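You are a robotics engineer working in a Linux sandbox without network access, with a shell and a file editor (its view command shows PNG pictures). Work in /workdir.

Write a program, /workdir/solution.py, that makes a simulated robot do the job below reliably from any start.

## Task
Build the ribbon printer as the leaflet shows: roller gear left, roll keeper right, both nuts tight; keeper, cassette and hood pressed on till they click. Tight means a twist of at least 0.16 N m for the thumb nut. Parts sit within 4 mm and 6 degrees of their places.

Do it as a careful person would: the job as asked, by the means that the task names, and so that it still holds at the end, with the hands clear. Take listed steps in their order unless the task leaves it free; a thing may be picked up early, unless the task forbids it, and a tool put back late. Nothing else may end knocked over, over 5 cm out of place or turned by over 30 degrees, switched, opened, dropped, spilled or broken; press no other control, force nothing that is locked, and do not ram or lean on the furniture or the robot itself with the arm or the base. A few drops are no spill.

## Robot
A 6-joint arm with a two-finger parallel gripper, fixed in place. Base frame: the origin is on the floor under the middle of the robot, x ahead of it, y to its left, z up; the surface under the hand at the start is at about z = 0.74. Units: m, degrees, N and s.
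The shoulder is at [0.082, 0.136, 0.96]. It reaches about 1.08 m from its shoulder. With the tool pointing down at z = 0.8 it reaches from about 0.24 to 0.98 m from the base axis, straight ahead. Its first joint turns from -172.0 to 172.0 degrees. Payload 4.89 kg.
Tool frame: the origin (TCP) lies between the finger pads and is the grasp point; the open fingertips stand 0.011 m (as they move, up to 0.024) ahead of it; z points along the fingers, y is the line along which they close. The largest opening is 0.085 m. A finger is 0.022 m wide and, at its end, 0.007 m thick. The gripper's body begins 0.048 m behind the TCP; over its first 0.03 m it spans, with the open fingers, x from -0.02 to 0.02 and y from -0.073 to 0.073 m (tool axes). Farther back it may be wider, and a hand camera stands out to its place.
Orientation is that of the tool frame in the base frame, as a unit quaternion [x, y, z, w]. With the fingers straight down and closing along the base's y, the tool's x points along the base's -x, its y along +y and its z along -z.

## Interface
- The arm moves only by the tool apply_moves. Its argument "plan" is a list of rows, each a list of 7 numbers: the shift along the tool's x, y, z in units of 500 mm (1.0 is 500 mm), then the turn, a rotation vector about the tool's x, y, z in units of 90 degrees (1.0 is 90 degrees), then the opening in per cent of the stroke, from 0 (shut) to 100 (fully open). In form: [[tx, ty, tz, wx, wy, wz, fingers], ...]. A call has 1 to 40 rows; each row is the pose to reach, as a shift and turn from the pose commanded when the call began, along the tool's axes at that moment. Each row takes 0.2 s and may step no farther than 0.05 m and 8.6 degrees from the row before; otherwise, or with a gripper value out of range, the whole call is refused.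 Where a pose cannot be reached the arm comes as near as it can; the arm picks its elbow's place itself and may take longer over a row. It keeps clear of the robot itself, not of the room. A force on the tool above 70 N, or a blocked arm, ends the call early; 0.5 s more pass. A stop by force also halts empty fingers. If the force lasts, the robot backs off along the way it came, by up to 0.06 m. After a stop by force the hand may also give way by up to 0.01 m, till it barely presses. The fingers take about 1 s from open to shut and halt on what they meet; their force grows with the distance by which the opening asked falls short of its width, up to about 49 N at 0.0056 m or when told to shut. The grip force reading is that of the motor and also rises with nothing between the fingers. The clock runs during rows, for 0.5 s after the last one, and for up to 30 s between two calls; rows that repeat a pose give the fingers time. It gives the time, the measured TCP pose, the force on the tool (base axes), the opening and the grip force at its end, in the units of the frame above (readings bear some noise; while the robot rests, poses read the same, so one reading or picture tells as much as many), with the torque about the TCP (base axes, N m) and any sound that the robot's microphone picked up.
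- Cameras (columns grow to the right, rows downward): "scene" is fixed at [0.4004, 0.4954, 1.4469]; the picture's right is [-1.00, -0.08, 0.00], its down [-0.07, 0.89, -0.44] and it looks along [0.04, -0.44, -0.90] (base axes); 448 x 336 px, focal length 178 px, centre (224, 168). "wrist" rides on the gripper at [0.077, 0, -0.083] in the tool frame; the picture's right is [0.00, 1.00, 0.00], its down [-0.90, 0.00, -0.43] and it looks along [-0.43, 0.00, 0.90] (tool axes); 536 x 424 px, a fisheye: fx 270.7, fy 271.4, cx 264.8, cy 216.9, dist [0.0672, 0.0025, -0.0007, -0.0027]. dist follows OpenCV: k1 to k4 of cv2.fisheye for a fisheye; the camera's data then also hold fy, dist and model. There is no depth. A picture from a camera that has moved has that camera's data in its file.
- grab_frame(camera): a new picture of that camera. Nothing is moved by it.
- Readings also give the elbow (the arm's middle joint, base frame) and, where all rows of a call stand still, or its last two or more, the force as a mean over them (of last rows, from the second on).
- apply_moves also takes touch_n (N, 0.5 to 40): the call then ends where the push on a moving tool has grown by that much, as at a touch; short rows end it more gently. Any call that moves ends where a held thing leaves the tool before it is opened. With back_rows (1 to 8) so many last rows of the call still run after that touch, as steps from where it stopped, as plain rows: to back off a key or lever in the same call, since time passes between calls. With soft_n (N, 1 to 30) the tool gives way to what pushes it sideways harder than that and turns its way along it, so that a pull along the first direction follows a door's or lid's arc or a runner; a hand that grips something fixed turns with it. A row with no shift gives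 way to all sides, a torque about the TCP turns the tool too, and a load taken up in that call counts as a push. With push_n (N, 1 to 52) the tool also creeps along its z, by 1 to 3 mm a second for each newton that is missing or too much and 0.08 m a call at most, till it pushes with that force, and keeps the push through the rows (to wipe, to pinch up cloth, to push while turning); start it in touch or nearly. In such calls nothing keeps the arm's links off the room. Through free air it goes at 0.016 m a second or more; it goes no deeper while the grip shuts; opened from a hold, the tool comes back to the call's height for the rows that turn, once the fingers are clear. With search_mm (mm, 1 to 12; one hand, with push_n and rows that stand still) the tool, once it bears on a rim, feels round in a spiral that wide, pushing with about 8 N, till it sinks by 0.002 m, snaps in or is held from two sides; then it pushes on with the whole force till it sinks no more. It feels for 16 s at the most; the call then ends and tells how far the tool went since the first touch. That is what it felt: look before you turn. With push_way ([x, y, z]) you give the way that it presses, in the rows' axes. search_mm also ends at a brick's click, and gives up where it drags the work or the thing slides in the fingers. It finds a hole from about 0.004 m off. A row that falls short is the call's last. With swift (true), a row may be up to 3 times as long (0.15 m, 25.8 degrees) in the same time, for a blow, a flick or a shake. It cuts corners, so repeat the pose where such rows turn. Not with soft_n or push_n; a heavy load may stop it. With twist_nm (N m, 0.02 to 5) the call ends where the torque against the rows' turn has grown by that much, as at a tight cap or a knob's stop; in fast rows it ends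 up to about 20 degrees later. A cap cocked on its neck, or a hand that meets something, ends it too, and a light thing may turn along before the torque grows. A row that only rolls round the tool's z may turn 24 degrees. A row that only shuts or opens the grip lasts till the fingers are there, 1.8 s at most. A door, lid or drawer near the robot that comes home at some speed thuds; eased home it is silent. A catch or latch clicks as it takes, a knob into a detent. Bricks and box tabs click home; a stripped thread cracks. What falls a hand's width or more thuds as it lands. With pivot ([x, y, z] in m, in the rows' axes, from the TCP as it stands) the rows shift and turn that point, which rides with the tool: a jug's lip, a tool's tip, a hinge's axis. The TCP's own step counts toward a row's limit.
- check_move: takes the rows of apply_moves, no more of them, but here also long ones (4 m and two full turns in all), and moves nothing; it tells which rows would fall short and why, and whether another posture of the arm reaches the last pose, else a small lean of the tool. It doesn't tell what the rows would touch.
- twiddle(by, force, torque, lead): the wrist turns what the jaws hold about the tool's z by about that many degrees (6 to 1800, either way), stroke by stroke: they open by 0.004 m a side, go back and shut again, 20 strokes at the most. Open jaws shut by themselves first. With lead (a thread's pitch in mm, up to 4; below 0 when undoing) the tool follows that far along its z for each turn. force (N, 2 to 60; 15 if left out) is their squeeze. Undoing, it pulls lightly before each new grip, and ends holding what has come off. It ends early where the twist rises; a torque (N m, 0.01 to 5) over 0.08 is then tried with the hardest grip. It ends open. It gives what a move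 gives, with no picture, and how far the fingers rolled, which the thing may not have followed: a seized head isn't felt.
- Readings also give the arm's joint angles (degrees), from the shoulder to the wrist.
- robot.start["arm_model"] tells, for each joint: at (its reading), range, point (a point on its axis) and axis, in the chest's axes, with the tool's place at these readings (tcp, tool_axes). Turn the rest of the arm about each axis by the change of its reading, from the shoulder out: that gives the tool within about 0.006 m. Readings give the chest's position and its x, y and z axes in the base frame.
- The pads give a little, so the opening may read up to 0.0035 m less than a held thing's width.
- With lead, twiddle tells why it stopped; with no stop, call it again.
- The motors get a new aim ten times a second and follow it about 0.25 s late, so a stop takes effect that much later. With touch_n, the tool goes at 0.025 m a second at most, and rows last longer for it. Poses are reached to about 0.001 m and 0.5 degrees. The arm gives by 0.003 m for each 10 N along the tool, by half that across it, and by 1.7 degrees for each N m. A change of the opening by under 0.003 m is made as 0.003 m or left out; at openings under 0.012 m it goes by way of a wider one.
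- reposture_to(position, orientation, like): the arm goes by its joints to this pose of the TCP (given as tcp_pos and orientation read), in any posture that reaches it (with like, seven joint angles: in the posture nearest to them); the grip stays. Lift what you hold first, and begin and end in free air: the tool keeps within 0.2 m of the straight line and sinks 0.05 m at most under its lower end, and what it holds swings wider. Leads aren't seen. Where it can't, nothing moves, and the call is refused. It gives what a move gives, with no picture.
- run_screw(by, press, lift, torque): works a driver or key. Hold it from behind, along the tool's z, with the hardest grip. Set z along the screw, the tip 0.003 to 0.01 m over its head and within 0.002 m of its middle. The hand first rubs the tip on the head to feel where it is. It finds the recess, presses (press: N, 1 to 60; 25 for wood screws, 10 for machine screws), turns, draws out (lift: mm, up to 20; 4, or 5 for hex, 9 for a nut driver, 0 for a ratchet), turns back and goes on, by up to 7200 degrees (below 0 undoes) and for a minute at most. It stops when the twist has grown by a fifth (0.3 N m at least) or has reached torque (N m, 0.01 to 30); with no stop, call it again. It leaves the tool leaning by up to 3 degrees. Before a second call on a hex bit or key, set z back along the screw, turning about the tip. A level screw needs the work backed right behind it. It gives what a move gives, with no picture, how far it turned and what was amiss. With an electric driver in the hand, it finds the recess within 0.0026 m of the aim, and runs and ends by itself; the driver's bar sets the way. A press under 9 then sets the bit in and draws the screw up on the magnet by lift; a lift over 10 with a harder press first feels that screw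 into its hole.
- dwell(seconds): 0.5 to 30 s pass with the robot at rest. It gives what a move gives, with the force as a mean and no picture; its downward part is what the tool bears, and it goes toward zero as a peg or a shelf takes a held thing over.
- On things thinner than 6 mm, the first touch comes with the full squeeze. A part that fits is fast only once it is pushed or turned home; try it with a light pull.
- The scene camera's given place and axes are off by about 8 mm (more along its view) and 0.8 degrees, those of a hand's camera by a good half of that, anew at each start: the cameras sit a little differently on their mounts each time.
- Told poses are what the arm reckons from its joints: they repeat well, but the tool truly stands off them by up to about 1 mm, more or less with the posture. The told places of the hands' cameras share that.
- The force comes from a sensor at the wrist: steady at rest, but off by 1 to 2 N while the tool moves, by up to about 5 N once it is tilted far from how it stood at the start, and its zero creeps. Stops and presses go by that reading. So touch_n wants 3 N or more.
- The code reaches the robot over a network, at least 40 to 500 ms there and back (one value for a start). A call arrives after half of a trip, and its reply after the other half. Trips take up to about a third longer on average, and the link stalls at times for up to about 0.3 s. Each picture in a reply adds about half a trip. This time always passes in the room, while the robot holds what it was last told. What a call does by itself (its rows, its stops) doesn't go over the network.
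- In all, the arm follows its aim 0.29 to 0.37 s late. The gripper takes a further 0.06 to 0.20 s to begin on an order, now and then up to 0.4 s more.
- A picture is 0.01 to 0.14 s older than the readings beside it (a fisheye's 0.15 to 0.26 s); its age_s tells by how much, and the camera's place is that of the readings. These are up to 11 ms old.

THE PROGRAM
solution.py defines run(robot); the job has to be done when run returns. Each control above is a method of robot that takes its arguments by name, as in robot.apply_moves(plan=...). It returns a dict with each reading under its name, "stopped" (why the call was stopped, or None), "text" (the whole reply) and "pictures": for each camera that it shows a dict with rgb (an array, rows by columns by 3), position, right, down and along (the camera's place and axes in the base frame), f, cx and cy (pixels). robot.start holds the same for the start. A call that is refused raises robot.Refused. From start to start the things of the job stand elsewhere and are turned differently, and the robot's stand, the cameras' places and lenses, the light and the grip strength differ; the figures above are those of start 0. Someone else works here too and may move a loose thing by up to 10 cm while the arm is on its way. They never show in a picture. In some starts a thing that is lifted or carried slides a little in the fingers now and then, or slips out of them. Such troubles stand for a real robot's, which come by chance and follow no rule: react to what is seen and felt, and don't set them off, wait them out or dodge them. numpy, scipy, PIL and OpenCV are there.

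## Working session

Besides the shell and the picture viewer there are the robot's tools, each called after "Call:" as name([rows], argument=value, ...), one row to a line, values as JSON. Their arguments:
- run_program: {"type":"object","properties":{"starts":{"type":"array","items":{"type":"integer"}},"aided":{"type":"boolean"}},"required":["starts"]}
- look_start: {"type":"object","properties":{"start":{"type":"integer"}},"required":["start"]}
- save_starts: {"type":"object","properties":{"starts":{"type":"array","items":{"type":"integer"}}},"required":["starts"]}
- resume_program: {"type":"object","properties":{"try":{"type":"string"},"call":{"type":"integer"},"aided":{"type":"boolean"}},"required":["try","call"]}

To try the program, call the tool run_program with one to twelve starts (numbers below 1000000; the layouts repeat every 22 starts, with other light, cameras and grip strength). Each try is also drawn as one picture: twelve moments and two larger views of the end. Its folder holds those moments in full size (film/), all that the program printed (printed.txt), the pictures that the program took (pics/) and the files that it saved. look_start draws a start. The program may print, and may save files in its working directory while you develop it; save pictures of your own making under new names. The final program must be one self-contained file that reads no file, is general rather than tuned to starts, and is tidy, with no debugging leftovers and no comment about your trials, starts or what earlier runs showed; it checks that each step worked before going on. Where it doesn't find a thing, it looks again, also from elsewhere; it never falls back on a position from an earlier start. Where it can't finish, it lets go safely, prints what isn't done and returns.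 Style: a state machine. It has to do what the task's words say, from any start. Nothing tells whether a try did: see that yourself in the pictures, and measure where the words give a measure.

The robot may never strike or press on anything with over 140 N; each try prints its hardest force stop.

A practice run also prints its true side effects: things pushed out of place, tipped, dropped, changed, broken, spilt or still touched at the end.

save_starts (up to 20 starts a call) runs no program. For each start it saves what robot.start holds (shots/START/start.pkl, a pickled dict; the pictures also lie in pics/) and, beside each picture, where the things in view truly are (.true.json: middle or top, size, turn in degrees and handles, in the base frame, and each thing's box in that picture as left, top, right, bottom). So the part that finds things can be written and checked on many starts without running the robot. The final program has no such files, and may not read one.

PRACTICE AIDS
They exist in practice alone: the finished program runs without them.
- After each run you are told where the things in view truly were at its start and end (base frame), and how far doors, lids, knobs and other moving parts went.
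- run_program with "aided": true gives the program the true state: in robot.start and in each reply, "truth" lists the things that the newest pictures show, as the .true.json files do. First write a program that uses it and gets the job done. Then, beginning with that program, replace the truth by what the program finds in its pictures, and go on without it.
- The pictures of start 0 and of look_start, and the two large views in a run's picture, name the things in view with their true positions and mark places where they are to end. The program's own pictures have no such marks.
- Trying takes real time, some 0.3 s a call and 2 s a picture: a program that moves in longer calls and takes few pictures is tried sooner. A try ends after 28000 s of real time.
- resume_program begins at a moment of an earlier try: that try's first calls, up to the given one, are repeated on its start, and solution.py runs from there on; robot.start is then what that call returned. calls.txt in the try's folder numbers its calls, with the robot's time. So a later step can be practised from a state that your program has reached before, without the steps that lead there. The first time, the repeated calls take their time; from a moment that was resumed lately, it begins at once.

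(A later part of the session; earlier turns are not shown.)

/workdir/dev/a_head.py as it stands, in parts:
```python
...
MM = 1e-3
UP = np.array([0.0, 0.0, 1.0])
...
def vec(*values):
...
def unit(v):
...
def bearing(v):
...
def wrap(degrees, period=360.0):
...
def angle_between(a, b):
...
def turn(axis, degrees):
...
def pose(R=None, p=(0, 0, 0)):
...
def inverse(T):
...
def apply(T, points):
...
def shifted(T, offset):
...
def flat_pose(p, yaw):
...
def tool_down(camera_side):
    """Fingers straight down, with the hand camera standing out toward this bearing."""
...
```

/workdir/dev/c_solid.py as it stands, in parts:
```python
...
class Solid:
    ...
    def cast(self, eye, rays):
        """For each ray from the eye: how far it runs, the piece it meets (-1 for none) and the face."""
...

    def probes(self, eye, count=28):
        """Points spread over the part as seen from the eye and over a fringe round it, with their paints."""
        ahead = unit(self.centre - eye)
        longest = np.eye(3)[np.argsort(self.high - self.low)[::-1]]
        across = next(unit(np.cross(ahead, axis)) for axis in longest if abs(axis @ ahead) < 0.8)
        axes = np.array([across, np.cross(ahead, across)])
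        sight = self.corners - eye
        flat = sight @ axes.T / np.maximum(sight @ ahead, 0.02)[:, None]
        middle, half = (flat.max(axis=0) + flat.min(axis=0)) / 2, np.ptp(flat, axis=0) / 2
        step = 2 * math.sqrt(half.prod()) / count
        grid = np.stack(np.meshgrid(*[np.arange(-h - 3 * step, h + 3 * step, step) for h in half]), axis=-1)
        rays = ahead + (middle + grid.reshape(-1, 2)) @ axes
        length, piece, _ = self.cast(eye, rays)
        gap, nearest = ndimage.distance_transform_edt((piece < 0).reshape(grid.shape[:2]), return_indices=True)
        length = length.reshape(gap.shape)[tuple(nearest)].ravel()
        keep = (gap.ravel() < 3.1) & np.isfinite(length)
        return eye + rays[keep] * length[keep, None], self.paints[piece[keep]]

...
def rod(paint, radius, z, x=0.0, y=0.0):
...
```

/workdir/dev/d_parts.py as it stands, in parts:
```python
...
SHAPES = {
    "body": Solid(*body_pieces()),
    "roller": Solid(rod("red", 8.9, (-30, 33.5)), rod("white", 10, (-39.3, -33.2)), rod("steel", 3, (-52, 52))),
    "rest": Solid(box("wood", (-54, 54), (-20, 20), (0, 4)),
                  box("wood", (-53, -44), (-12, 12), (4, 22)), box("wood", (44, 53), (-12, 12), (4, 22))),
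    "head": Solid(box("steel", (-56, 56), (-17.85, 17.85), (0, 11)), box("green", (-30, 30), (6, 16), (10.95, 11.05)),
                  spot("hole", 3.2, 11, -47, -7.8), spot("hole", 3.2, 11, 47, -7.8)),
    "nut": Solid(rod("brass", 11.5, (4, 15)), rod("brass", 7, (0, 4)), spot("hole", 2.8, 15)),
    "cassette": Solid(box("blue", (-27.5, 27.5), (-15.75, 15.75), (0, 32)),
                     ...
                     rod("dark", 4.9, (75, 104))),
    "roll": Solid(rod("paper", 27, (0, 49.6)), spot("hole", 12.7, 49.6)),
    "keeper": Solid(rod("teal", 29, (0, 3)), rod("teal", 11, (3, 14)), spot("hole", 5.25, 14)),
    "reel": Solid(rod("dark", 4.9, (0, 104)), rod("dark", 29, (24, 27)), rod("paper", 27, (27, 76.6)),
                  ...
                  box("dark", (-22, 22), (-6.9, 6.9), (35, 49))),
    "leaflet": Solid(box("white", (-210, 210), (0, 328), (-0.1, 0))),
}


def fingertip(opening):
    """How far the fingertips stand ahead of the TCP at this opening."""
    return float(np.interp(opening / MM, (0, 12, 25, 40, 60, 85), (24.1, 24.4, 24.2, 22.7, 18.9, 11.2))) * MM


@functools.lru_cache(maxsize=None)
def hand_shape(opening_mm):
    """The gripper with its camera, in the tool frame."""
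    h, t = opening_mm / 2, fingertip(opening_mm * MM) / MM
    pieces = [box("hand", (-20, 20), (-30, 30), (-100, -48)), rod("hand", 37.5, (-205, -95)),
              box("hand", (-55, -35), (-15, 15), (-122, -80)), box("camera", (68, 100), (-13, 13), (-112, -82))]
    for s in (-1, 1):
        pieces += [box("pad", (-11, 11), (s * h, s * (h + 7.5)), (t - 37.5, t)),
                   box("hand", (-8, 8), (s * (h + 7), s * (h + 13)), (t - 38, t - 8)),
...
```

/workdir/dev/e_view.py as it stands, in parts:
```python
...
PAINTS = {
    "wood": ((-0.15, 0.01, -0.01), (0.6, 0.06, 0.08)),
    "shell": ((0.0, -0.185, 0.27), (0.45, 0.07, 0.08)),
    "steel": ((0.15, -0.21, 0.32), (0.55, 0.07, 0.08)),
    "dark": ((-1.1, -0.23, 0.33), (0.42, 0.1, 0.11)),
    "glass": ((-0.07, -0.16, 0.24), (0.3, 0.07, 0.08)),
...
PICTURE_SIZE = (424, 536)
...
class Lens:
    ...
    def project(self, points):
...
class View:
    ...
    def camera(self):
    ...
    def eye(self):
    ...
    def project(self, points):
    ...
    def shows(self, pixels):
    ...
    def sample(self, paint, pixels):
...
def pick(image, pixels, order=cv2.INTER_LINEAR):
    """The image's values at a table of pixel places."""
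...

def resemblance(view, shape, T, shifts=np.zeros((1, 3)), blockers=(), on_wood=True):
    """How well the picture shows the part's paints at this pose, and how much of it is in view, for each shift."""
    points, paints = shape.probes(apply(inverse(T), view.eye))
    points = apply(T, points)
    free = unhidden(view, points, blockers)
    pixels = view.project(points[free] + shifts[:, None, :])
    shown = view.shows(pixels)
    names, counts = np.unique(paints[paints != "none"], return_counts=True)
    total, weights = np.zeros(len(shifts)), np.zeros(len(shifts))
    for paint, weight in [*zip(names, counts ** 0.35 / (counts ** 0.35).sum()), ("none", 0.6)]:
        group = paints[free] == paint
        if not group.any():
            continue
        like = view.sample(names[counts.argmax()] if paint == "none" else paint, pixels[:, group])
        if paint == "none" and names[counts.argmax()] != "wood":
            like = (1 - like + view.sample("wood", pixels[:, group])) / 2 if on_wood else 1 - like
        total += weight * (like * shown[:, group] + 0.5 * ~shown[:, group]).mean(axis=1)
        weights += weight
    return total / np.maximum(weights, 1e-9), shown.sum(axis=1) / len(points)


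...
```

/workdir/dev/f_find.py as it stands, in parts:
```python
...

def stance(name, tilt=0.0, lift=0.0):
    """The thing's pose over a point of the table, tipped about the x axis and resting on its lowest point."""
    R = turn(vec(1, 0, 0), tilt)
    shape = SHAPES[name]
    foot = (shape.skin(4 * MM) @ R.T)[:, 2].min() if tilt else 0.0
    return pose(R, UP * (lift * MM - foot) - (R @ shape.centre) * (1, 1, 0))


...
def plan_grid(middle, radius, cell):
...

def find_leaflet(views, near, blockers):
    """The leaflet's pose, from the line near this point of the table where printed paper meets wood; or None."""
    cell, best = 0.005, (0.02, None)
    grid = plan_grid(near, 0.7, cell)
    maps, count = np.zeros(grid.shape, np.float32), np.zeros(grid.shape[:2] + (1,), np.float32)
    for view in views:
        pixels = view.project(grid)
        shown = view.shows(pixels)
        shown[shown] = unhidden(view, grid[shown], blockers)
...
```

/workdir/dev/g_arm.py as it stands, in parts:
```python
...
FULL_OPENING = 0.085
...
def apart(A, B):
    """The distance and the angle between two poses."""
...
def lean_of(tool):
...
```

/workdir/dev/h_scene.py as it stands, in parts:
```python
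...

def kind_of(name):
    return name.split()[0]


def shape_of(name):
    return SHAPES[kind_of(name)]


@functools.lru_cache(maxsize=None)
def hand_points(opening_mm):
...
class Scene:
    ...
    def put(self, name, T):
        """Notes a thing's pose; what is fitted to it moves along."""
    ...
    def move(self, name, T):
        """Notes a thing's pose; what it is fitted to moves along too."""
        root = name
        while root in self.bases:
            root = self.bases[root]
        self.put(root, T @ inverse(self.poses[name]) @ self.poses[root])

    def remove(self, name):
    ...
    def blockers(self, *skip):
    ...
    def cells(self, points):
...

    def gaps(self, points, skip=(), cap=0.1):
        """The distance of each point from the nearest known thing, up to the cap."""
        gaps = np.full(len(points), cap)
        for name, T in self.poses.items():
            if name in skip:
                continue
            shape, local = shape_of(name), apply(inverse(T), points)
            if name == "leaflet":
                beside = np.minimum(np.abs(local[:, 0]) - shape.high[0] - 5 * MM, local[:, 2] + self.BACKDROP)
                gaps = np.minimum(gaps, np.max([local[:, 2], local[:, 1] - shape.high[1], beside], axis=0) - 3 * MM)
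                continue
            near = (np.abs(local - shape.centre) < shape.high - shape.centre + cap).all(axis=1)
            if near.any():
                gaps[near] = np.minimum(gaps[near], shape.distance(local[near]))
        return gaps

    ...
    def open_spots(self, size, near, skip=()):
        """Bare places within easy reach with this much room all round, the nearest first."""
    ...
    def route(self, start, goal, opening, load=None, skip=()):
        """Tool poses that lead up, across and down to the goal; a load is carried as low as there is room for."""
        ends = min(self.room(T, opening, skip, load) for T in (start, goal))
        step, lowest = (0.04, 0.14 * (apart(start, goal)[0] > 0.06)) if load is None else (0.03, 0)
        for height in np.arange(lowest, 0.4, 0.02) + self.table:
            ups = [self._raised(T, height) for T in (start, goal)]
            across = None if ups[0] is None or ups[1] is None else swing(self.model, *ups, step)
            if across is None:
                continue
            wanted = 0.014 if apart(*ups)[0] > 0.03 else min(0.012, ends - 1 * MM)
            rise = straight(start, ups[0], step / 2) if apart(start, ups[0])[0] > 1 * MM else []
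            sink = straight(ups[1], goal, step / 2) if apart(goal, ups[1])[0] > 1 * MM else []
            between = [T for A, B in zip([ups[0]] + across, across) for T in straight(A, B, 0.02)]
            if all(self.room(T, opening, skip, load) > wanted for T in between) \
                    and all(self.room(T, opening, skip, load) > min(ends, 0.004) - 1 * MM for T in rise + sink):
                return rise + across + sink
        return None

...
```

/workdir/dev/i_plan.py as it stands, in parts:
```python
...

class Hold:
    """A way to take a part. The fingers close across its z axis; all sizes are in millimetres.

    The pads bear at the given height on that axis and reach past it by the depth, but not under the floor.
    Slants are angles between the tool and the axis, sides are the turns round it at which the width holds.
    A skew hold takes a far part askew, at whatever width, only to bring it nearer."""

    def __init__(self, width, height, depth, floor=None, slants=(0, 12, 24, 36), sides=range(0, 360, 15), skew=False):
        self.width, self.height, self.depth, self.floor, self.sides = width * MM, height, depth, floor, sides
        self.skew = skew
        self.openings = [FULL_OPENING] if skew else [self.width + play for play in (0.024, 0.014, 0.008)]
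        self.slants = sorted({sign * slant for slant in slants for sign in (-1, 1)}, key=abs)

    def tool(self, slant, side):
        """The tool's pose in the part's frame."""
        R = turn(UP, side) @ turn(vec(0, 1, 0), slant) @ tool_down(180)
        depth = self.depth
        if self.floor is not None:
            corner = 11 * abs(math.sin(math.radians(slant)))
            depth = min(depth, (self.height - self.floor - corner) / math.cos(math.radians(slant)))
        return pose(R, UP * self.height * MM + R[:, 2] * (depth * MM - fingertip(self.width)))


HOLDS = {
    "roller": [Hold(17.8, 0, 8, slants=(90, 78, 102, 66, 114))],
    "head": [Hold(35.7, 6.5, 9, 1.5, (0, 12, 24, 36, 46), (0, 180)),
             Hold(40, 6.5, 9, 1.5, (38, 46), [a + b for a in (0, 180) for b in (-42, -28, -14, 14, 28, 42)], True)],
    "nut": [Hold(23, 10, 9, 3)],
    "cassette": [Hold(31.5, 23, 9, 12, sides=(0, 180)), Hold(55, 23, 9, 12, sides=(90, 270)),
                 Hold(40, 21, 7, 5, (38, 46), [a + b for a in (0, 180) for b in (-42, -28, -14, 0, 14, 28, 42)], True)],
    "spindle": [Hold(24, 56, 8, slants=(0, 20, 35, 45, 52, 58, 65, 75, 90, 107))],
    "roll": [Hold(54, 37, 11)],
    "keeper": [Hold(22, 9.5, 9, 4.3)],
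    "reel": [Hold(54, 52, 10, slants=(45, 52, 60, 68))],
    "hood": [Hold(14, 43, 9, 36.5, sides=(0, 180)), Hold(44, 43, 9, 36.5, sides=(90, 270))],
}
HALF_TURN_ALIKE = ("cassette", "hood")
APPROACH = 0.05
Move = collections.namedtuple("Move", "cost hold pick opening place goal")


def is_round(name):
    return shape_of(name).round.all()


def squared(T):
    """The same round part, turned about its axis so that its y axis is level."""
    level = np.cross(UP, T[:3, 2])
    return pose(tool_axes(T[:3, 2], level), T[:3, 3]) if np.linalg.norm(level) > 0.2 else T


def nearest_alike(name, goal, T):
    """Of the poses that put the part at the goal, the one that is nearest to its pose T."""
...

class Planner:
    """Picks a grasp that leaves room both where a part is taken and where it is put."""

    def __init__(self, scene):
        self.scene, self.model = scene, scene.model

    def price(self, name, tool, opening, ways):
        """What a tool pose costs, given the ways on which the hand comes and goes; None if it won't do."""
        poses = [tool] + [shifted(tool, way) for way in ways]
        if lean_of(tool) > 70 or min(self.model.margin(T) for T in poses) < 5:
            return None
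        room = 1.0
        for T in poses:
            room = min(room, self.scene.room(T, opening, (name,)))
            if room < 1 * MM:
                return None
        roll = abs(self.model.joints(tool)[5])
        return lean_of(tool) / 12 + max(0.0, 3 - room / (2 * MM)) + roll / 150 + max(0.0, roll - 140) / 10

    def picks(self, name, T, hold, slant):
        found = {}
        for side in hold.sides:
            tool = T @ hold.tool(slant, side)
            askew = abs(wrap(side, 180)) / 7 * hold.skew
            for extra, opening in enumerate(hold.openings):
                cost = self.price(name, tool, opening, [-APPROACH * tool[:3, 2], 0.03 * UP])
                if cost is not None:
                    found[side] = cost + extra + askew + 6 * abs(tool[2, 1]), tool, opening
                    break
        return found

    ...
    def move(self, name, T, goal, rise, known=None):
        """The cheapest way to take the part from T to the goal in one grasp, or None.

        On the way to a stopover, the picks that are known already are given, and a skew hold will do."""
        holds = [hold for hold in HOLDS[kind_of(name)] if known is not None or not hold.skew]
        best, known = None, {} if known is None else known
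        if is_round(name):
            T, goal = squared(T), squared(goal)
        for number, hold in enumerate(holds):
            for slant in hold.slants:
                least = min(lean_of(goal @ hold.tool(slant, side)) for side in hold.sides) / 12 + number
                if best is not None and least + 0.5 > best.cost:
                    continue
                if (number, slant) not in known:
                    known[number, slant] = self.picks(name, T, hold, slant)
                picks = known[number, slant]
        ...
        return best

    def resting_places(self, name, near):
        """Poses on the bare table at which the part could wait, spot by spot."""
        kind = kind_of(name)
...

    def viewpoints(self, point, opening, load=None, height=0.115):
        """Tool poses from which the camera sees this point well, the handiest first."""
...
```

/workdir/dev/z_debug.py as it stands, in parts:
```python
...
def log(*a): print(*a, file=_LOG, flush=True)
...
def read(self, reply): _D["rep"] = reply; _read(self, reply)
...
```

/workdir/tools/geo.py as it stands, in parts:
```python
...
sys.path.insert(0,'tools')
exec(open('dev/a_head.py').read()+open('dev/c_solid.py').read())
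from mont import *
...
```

View /workdir/out/a.png

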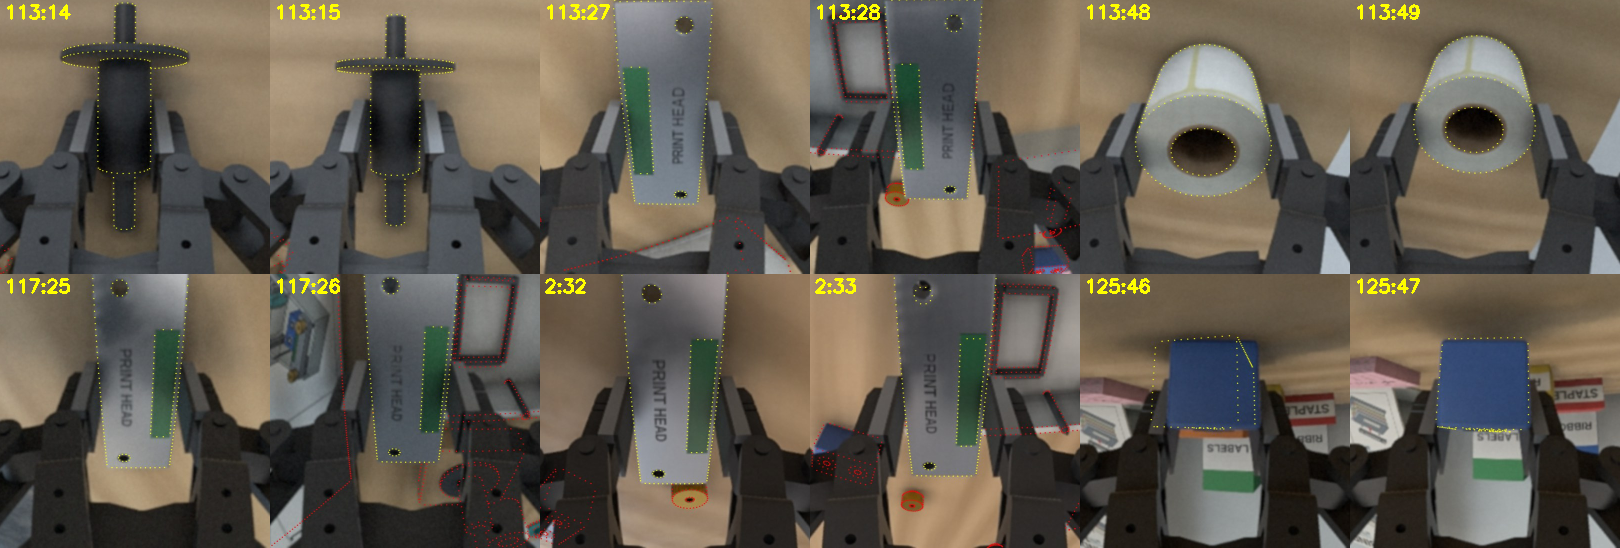

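```bash
cd /workdir; mkdir -p old && cp -r dev old/dev_017 && python - <<'E'
import re
def sub(f,a,b,n=1):
    s=open(f).read(); assert s.count(a)>=1,(f,a); 
    if n==1: assert s.count(a)==1,(f,a,s.count(a))
    open(f,'w').write(s.replace(a,b))

# ---- parts: holes show from below too
f='dev/d_parts.py'
sub(f,'''spot("hole", 3.2, 11, -47, -7.8), spot("hole", 3.2, 11, 47, -7.8)),''','''*[spot("hole", 3.2, z, x, -7.8) for x in (-47, 47) for z in (0, 11)]),''')
sub(f,'''rod("brass", 7, (0, 4)), spot("hole", 2.8, 15)),''','''rod("brass", 7, (0, 4)), spot("hole", 2.8, 15), spot("hole", 2.8, 0)),''')
sub(f,'''spot("hole", 12.7, 49.6)),''','''spot("hole", 12.7, 49.6), spot("hole", 12.7, 0)),''')
sub(f,'''spot("hole", 5.25, 14)),''','''spot("hole", 5.25, 14), spot("hole", 5.25, 0)),''')

# ---- finding
f='dev/f_find.py'
sub(f,'''def stance(name, tilt=0.0, lift=0.0):
    """The thing's pose over a point of the table, tipped about the x axis and resting on its lowest point."""
    R = turn(vec(1, 0, 0), tilt)''','''def stance(name, tilt=0.0, lift=0.0, about=(1, 0, 0)):
    """The thing's pose over a point of the table, tipped about a level axis and resting on its lowest point."""
    R = turn(about, tilt)''')
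sub(f,'''def find_leaflet(''','''def orientations(name, count=110):
    """Orientations spread evenly over all the ways in which the thing may lie."""
    spins = [0] if is_round(name) else range(0, 180 if name in HALF_TURN_ALIKE else 360, 20)
    tilts = np.degrees(np.arccos(np.linspace(1, -1, count)))
    return [turn(UP, 137.5 * k) @ turn(vec(1, 0, 0), tilt) @ turn(UP, spin)
            for k, tilt in enumerate(tilts) for spin in spins]


def any_poses(views, name, middle, blockers, most=16):
    """Poses of any kind round this point at which the pictures look most like the thing."""
    shape = SHAPES[name]
    cube = np.array(list(itertools.product((-1, 0, 1), repeat=3)))
    nudges = [np.eye(3)] + [turn(axis, angle) for axis in np.eye(3) for angle in (-8, 8)]

    def tried(R, place, roam):
        T = pose(R, place - R @ shape.centre)
        likes = [resemblance(view, shape, T, cube * roam, blockers, on_wood=False, count=18) for view in views]
        scores = np.mean([score * np.minimum(1, 0.6 + share) for score, share in likes], axis=0)
        return scores.max(), R, place + cube[scores.argmax()] * roam

    chosen = []
    for _, R, place in sorted((tried(R, middle, shape.radius / 6) for R in orientations(name)), key=lambda f: -f[0]):
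        axes = [2] if is_round(name) else [0, 2]
        if all(max(angle_between(R[:, i], T[:3, i]) for i in axes) > 25 for T in chosen):
            for roam in shape.radius / vec(8, 12, 24):
                _, R, place = max((tried(nudge @ R, place, roam) for nudge in nudges), key=lambda f: f[0])
            chosen.append(pose(R, place - R @ shape.centre))
            if len(chosen) == most:
                break
    return chosen


def find_leaflet(''')
f='dev/e_view.py'
sub(f,'''blockers=(), on_wood=True):''','''blockers=(), on_wood=True, count=28):''')
sub(f,'''shape.probes(apply(inverse(T), view.eye))''','''shape.probes(apply(inverse(T), view.eye), count)''')
sub('dev/c_solid.py','def probes(self, eye, count=28):','def probes(self, eye, count):')

# ---- helpers that several modules share move to the kit
sub('dev/h_scene.py','''def kind_of(name):
    return name.split()[0]


def shape_of(name):
    return SHAPES[kind_of(name)]


''','')
sub('dev/i_plan.py','''def is_round(name):
    return shape_of(name).round.all()


''','')
sub('dev/i_plan.py','''HALF_TURN_ALIKE = ("cassette", "hood")
''','')
sub('dev/d_parts.py','''(-0.1, 0))),
}

''','''(-0.1, 0))),
}
HALF_TURN_ALIKE = ("cassette", "hood")


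def kind_of(name):
    return name.split()[0]


def shape_of(name):
    return SHAPES[kind_of(name)]


def is_round(name):
    return shape_of(name).round.all()

''')

# ---- scene
f='dev/h_scene.py'
sub(f,'''        """Notes a thing's pose; what it is fitted to moves along too."""
        root = name
''','''        """Notes a thing's pose; what it is fitted to moves along too, unless it has come off."""
        if name in self.bases and np.abs((T - self.poses[name])[2, 2:] / (0.02, 0.008)).max() > 1:
            del self.bases[name]
        if name not in self.bases:
            return self.put(name, T)
        root = name
''')
sub(f,'''        self.put(root, T @ inverse(self.poses[name]) @ self.poses[root])
''','''        change = nearest_alike(name, T, self.poses[name]) @ inverse(self.poses[name])
        middle = self.middle(name)
        level = flat_pose(apply(change, middle), bearing(change[:3, 0])) @ pose(p=-middle)
        return self.put(root, level @ self.poses[root])
''')
sub(f,'''    def gaps(self, points''','''    def novelty(self, view, name):
        """For every fourth pixel: how much more it looks like the named thing than like what is known to be there."""
        pixels = np.dstack(np.mgrid[2:PICTURE_SIZE[0]:4, 2:PICTURE_SIZE[1]:4][::-1])
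        rays = view.lens.rays(pixels.reshape(-1, 2)) @ view.camera[:3, :3].T
        nearest = (view.eye[2] - self.table) / np.maximum(-rays[:, 2], 0.01)
        ground = self.cells(view.eye + rays * nearest[:, None])
        expected = np.where(self.to_clutter[ground] > self.CELL, "wood", "clutter")
        for shape, T in self.blockers(name):
            into = inverse(T)
            length, piece, _ = shape.cast(apply(into, view.eye), rays @ into[:3, :3].T)
            expected[length < nearest] = shape.paints[piece[length < nearest]]
            nearest = np.minimum(nearest, length)
        expected = expected.reshape(pixels.shape[:2])
        known = np.float32(expected == "clutter")
        for paint in set(expected.ravel()) & set(PAINTS):
            known = np.maximum(known, ndimage.maximum_filter(expected == paint, 3) * view.sample(paint, pixels))
        own = np.max([view.sample(paint, pixels) for paint in set(shape_of(name).paints) - {"none", "hole"}], axis=0)
        return np.float32(np.clip(own - known, 0, 1) * view.shows(pixels))

    def blobs(self, views, name, near, within, most=3):
        """Points in space, round this one, at which the pictures agree on something new in the thing's paints."""
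        cell = max(3 * MM, within / 60)
        layers = self.table + np.arange(0.005, 0.1, cell)
        grid = plan_grid(vec(near[0], near[1], 0), within, cell).reshape(-1, 1, 3) + np.outer(layers, UP)
        total, count = np.zeros(grid.shape[:2]), np.zeros(grid.shape[:2])
        for view in views:
            size = view.lens.focal[0] / 4 * shape_of(name).radius / (view.eye[2] - self.table)
            pixels = view.project(grid)
            shown = view.shows(pixels)
            total += shown * np.log(0.01 + pick(cv2.GaussianBlur(self.novelty(view, name), (0, 0), size / 3), pixels / 4 - 0.5))
            count += shown
        merit = np.exp((total + 0.3 * math.log(0.01)) / (count + 0.3))
        found = []
        while len(found) < most and merit.max() > 0.03:
            found.append(grid.reshape(-1, 3)[merit.argmax()])
            merit[np.linalg.norm((grid - found[-1]) * (1, 1, 0.4), axis=2) < shape_of(name).radius + 0.015] = 0
        return found

    def gaps(self, points''')
sub(f,'''wanted = 0.014 if apart(*ups)[0] > 0.03 else min(0.012, ends - 1 * MM)''','''wanted = 0.016 if apart(*ups)[0] > 0.03 else min(0.012, ends - 1 * MM)''')

# ---- planner
f='dev/i_plan.py'
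s=open(f).read()
a=s.index('class Hold:'); b=s.index('APPROACH = ')
s=s[:a]+'''class Hold:
    """A way to take a part. The fingers close across its z axis; all sizes are in millimetres.

    The pads bear at the given height on that axis and reach past it by the depth. Their corners keep within the
    limits: over a floor, under a top and not too far past the axis, so that the part can lie on those sides.
    Slants are angles between the tool and the axis, sides are the turns round it at which the width holds.
    A hold is used to fit the part, to fetch it askew from afar, or to turn it over."""

    def __init__(self, use, width, height, depth, limits=(), slants=(0, 12, 24, 36), sides=range(0, 360, 15)):
        self.use, self.width, self.height, self.depth, self.sides = use, width * MM, height, depth, sides
        self.floor, self.top, self.past = (*limits, *(-math.inf, math.inf, math.inf)[len(limits):])
        self.openings = [FULL_OPENING] if use == "fetch" else [self.width + play for play in (0.024, 0.014, 0.008)]
        self.slants = sorted({sign * slant for slant in slants for sign in (-1, 1)}, key=abs)

    def tool(self, slant, side):
        """The tool's pose in the part's frame."""
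        R = turn(UP, side) @ turn(vec(0, 1, 0), slant) @ tool_down(180)
        cos, sin = -R[2, 2], math.hypot(R[0, 2], R[1, 2])
        height = self.height - self.depth * cos
        height = max(height, self.floor + 11 * sin) if cos >= 0 else min(height, self.top - 11 * sin)
        tip = UP * height + unit(R[:, 2] * (1, 1, 0)) * min(self.depth * sin, self.past - 11 * abs(cos))
        return pose(R, tip * MM - R[:, 2] * fingertip(self.width))


ASKEW = [side + turned for side in (0, 180) for turned in (-42, -28, -14, 0, 14, 28, 42)]
TURNING = (15, 35, 45, 55, 72, 90, 108, 125, 135, 145, 162, 180)
HOLDS = {
    "roller": [Hold("fit", 17.8, 0, 7, slants=(90, 78, 102, 66, 114))],
    "head": [Hold("fit", 35.7, 6.5, 9, (1.5,), (0, 12, 24, 36, 46), (0, 180)),
             Hold("fetch", 40, 6.5, 9, (1.5,), (38, 46), ASKEW),
             Hold("turn", 35.7, 5.5, 9, (1.5, 9.5), TURNING, (0, 180))],
    "nut": [Hold("fit", 23, 10, 9, (3,)), Hold("turn", 23, 9.5, 9, (2, 13.5, 10), TURNING)],
    "cassette": [Hold("fit", 31.5, 23, 9, (12,), sides=(0, 180)), Hold("fit", 55, 23, 9, (12,), sides=(90, 270)),
                 Hold("fetch", 40, 21, 7, (5,), (38, 46), ASKEW),
                 Hold("turn", 31.5, 16, 9, (2, 30), TURNING, (0, 180)),
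                 Hold("turn", 55, 16, 9, (2, 30, 14), TURNING, (90, 270))],
    "spindle": [Hold("fit", 24, 56, 8, slants=(0, 20, 35, 45, 52, 58, 65, 75, 90, 107))],
    "roll": [Hold("fit", 54, 37, 11), Hold("turn", 54, 25, 10, (2, 48), TURNING)],
    "keeper": [Hold("fit", 22, 9.5, 9, (4.3,)), Hold("turn", 58, 1.5, 9, (1, 12.5), (72, 90, 108, 120, 128, 140, 160, 180))],
    "reel": [Hold("fit", 54, 52, 10, slants=(45, 52, 60, 68, 90))],
    "hood": [Hold("fit", 14, 43, 9, (36.5,), sides=(0, 180)), Hold("fit", 44, 43, 9, (36.5,), sides=(90, 270))],
}
# The ways in which a part can be put down, the best first. The keeper topples from its rim on to its right side.
RESTS = {
    "roller": [stance("roller", 90)],
    "head": [stance("head", tilt, about=(0, 1, 0)) for tilt in (0, 90, -90, 180)],
    "nut": [stance("nut", tilt) for tilt in (0, 90, 180)],
    "cassette": [stance("cassette"), stance("cassette", 90), stance("cassette", 90, about=(0, 1, 0)), stance("cassette", 180)],
    "spindle": [stance("spindle", 107)],
    "roll": [stance("roll", tilt) for tilt in (0, 90)],
    "keeper": [stance("keeper", tilt) for tilt in (0, 60, 76, 180)],
    "reel": [stance("reel", 90)],
    "hood": [stance("hood")],
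}
'''+s[b:]
a=s.index('def squared(T)'); b=s.index('class Planner')
helpers=s[a:b]; s=s[:a]+s[b:]
s=s.replace('abs(wrap(side, 180)) / 7 * hold.skew','abs(wrap(side, 180)) / 7 * (hold.use == "fetch")')
s=s.replace('''        On the way to a stopover, the picks that are known already are given, and a skew hold will do."""
        holds = [hold for hold in HOLDS[kind_of(name)] if known is not None or not hold.skew]''','''        On the way to a stopover, the picks that are known already are given, and any hold will do."""
        holds = [hold for hold in HOLDS[kind_of(name)] if known is not None or hold.use == "fit"]''')
s=s.replace('''                least = min(lean_of(goal @ hold.tool(slant, side)) for side in hold.sides) / 12 + number
                if best is not None and least + 0.5 > best.cost:
                    continue
''','''                least = min(lean_of(goal @ hold.tool(slant, side)) for side in hold.sides)
                if least > MOST_LEAN or (best is not None and least / 12 + number + 0.5 > best.cost):
                    continue
''')
s=s.replace('lean_of(tool) > 70 or','lean_of(tool) > MOST_LEAN or').replace('APPROACH = 0.05\n','APPROACH, MOST_LEAN = 0.05, 70\n')
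a=s.index('    def resting_places'); b=s.index('    def viewpoints')
s=s[:a]+'''    def resting_places(self, name, near, most):
        """Poses on the bare table at which the part could wait: a list for each way to lie and each spot."""
        spots = self.scene.open_spots(shape_of(name).radius + 0.02, near, (name,))[:most]
        for rests in RESTS[kind_of(name)]:
            yaws = [0] if is_round(name) and abs(rests[2, 2]) > 0.99 else range(0, 360, 30)
            for spot in spots:
                yield [flat_pose(spot, yaw) @ rests for yaw in yaws]

    def stopover(self, name, T, goal, rise, further, spots):
        """A move to a bare spot from which the part can get to the goal with so many further stopovers, or None."""
        known = {}
        for poses in self.resting_places(name, T[:3, 3], spots):
            moves = [self.move(name, T, there, 0.03, known) for there in poses]
            for first in sorted(filter(None, moves), key=lambda move: move.cost)[:2 if further else None]:
                if self.stopover(name, first.goal, goal, rise, further - 1, 1) if further \\
                        else self.move(name, first.goal, goal, rise):
                    return first
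        return None

    def next_move(self, name, T, goal, rise):
        """The first move of the shortest series that takes the part to the goal, or None."""
        move = self.move(name, T, goal, rise)
        for further, spots in enumerate((8, 3, 2)):
            move = move or self.stopover(name, T, goal, rise, further, spots)
        return move

    def way_down(self, name, tool, grasp, opening):
        """A tool pose at which the held part, as it sits in the fingers, lies on or just over bare table; or None."""
        spins = [pose(turn(UP, spin)) for spin in (range(0, 360, 15) if is_round(name) else [0])]
        for lift in (0, 0.006, 0.015):
            for poses in self.resting_places(name, tool[:3, 3], 4):
                options = [shifted(there, lift * UP) @ spin @ inverse(grasp) for there in poses for spin in spins]
                for option in sorted(options, key=lambda T: 2 * lean_of(T) + apart(T, tool)[1] + 200 * abs(T[2, 1])):
                    if self.price(name, option, opening, [-0.03 * option[:3, 2], 0.03 * UP]) is not None:
                        return option
        return None

'''+s[b:]
open(f,'w').write(s)
sub('dev/h_scene.py','''@functools.lru_cache(maxsize=None)
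def hand_points''',helpers+'''@functools.lru_cache(maxsize=None)
def hand_points''')
E
sed -n 1,40p dev/h_scene.py
```

```text
# ---------------------------------------------------------------- the table and what stands on it

def squared(T):
    """The same round part, turned about its axis so that its y axis is level."""
    level = np.cross(UP, T[:3, 2])
    return pose(tool_axes(T[:3, 2], level), T[:3, 3]) if np.linalg.norm(level) > 0.2 else T


def nearest_alike(name, goal, T):
    """Of the poses that put the part at the goal, the one that is nearest to its pose T."""
    if is_round(name):
        axis = np.cross(T[:3, 2], goal[:3, 2])
        return pose(turn(axis, angle_between(T[:3, 2], goal[:3, 2])) @ T[:3, :3], goal[:3, 3])
    turns = (0, 180) if kind_of(name) in HALF_TURN_ALIKE else (0,)
    return min((goal @ pose(turn(UP, t)) for t in turns), key=lambda G: apart(G, T)[1])


@functools.lru_cache(maxsize=None)
def hand_points(opening_mm):
    """Points on the hand, and how much room each of them wants."""
    pieces = hand_shape(opening_mm).pieces
    tip = fingertip(opening_mm * MM)
    fingers = Solid(*[p for p in pieces if p[2][2] > tip / MM - 50]).skin(6 * MM)
    points = np.vstack([fingers, Solid(*[p for p in pieces if p[2][2] <= tip / MM - 50]).skin(13 * MM)])
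    return points, np.interp(tip - points[:, 2], (0.03, 0.05, 0.09), (0, 2 * MM, 6 * MM))


@functools.lru_cache(maxsize=None)
def skin_of(kind):
    return SHAPES[kind].skin(8 * MM)


class Scene:
    """Where things are, and how much room they leave."""

    CELL, SPAN, CLUTTER_HEIGHT, BACKDROP = 0.005, 1.25, 0.032, 0.06

    def __init__(self, model, table):
```

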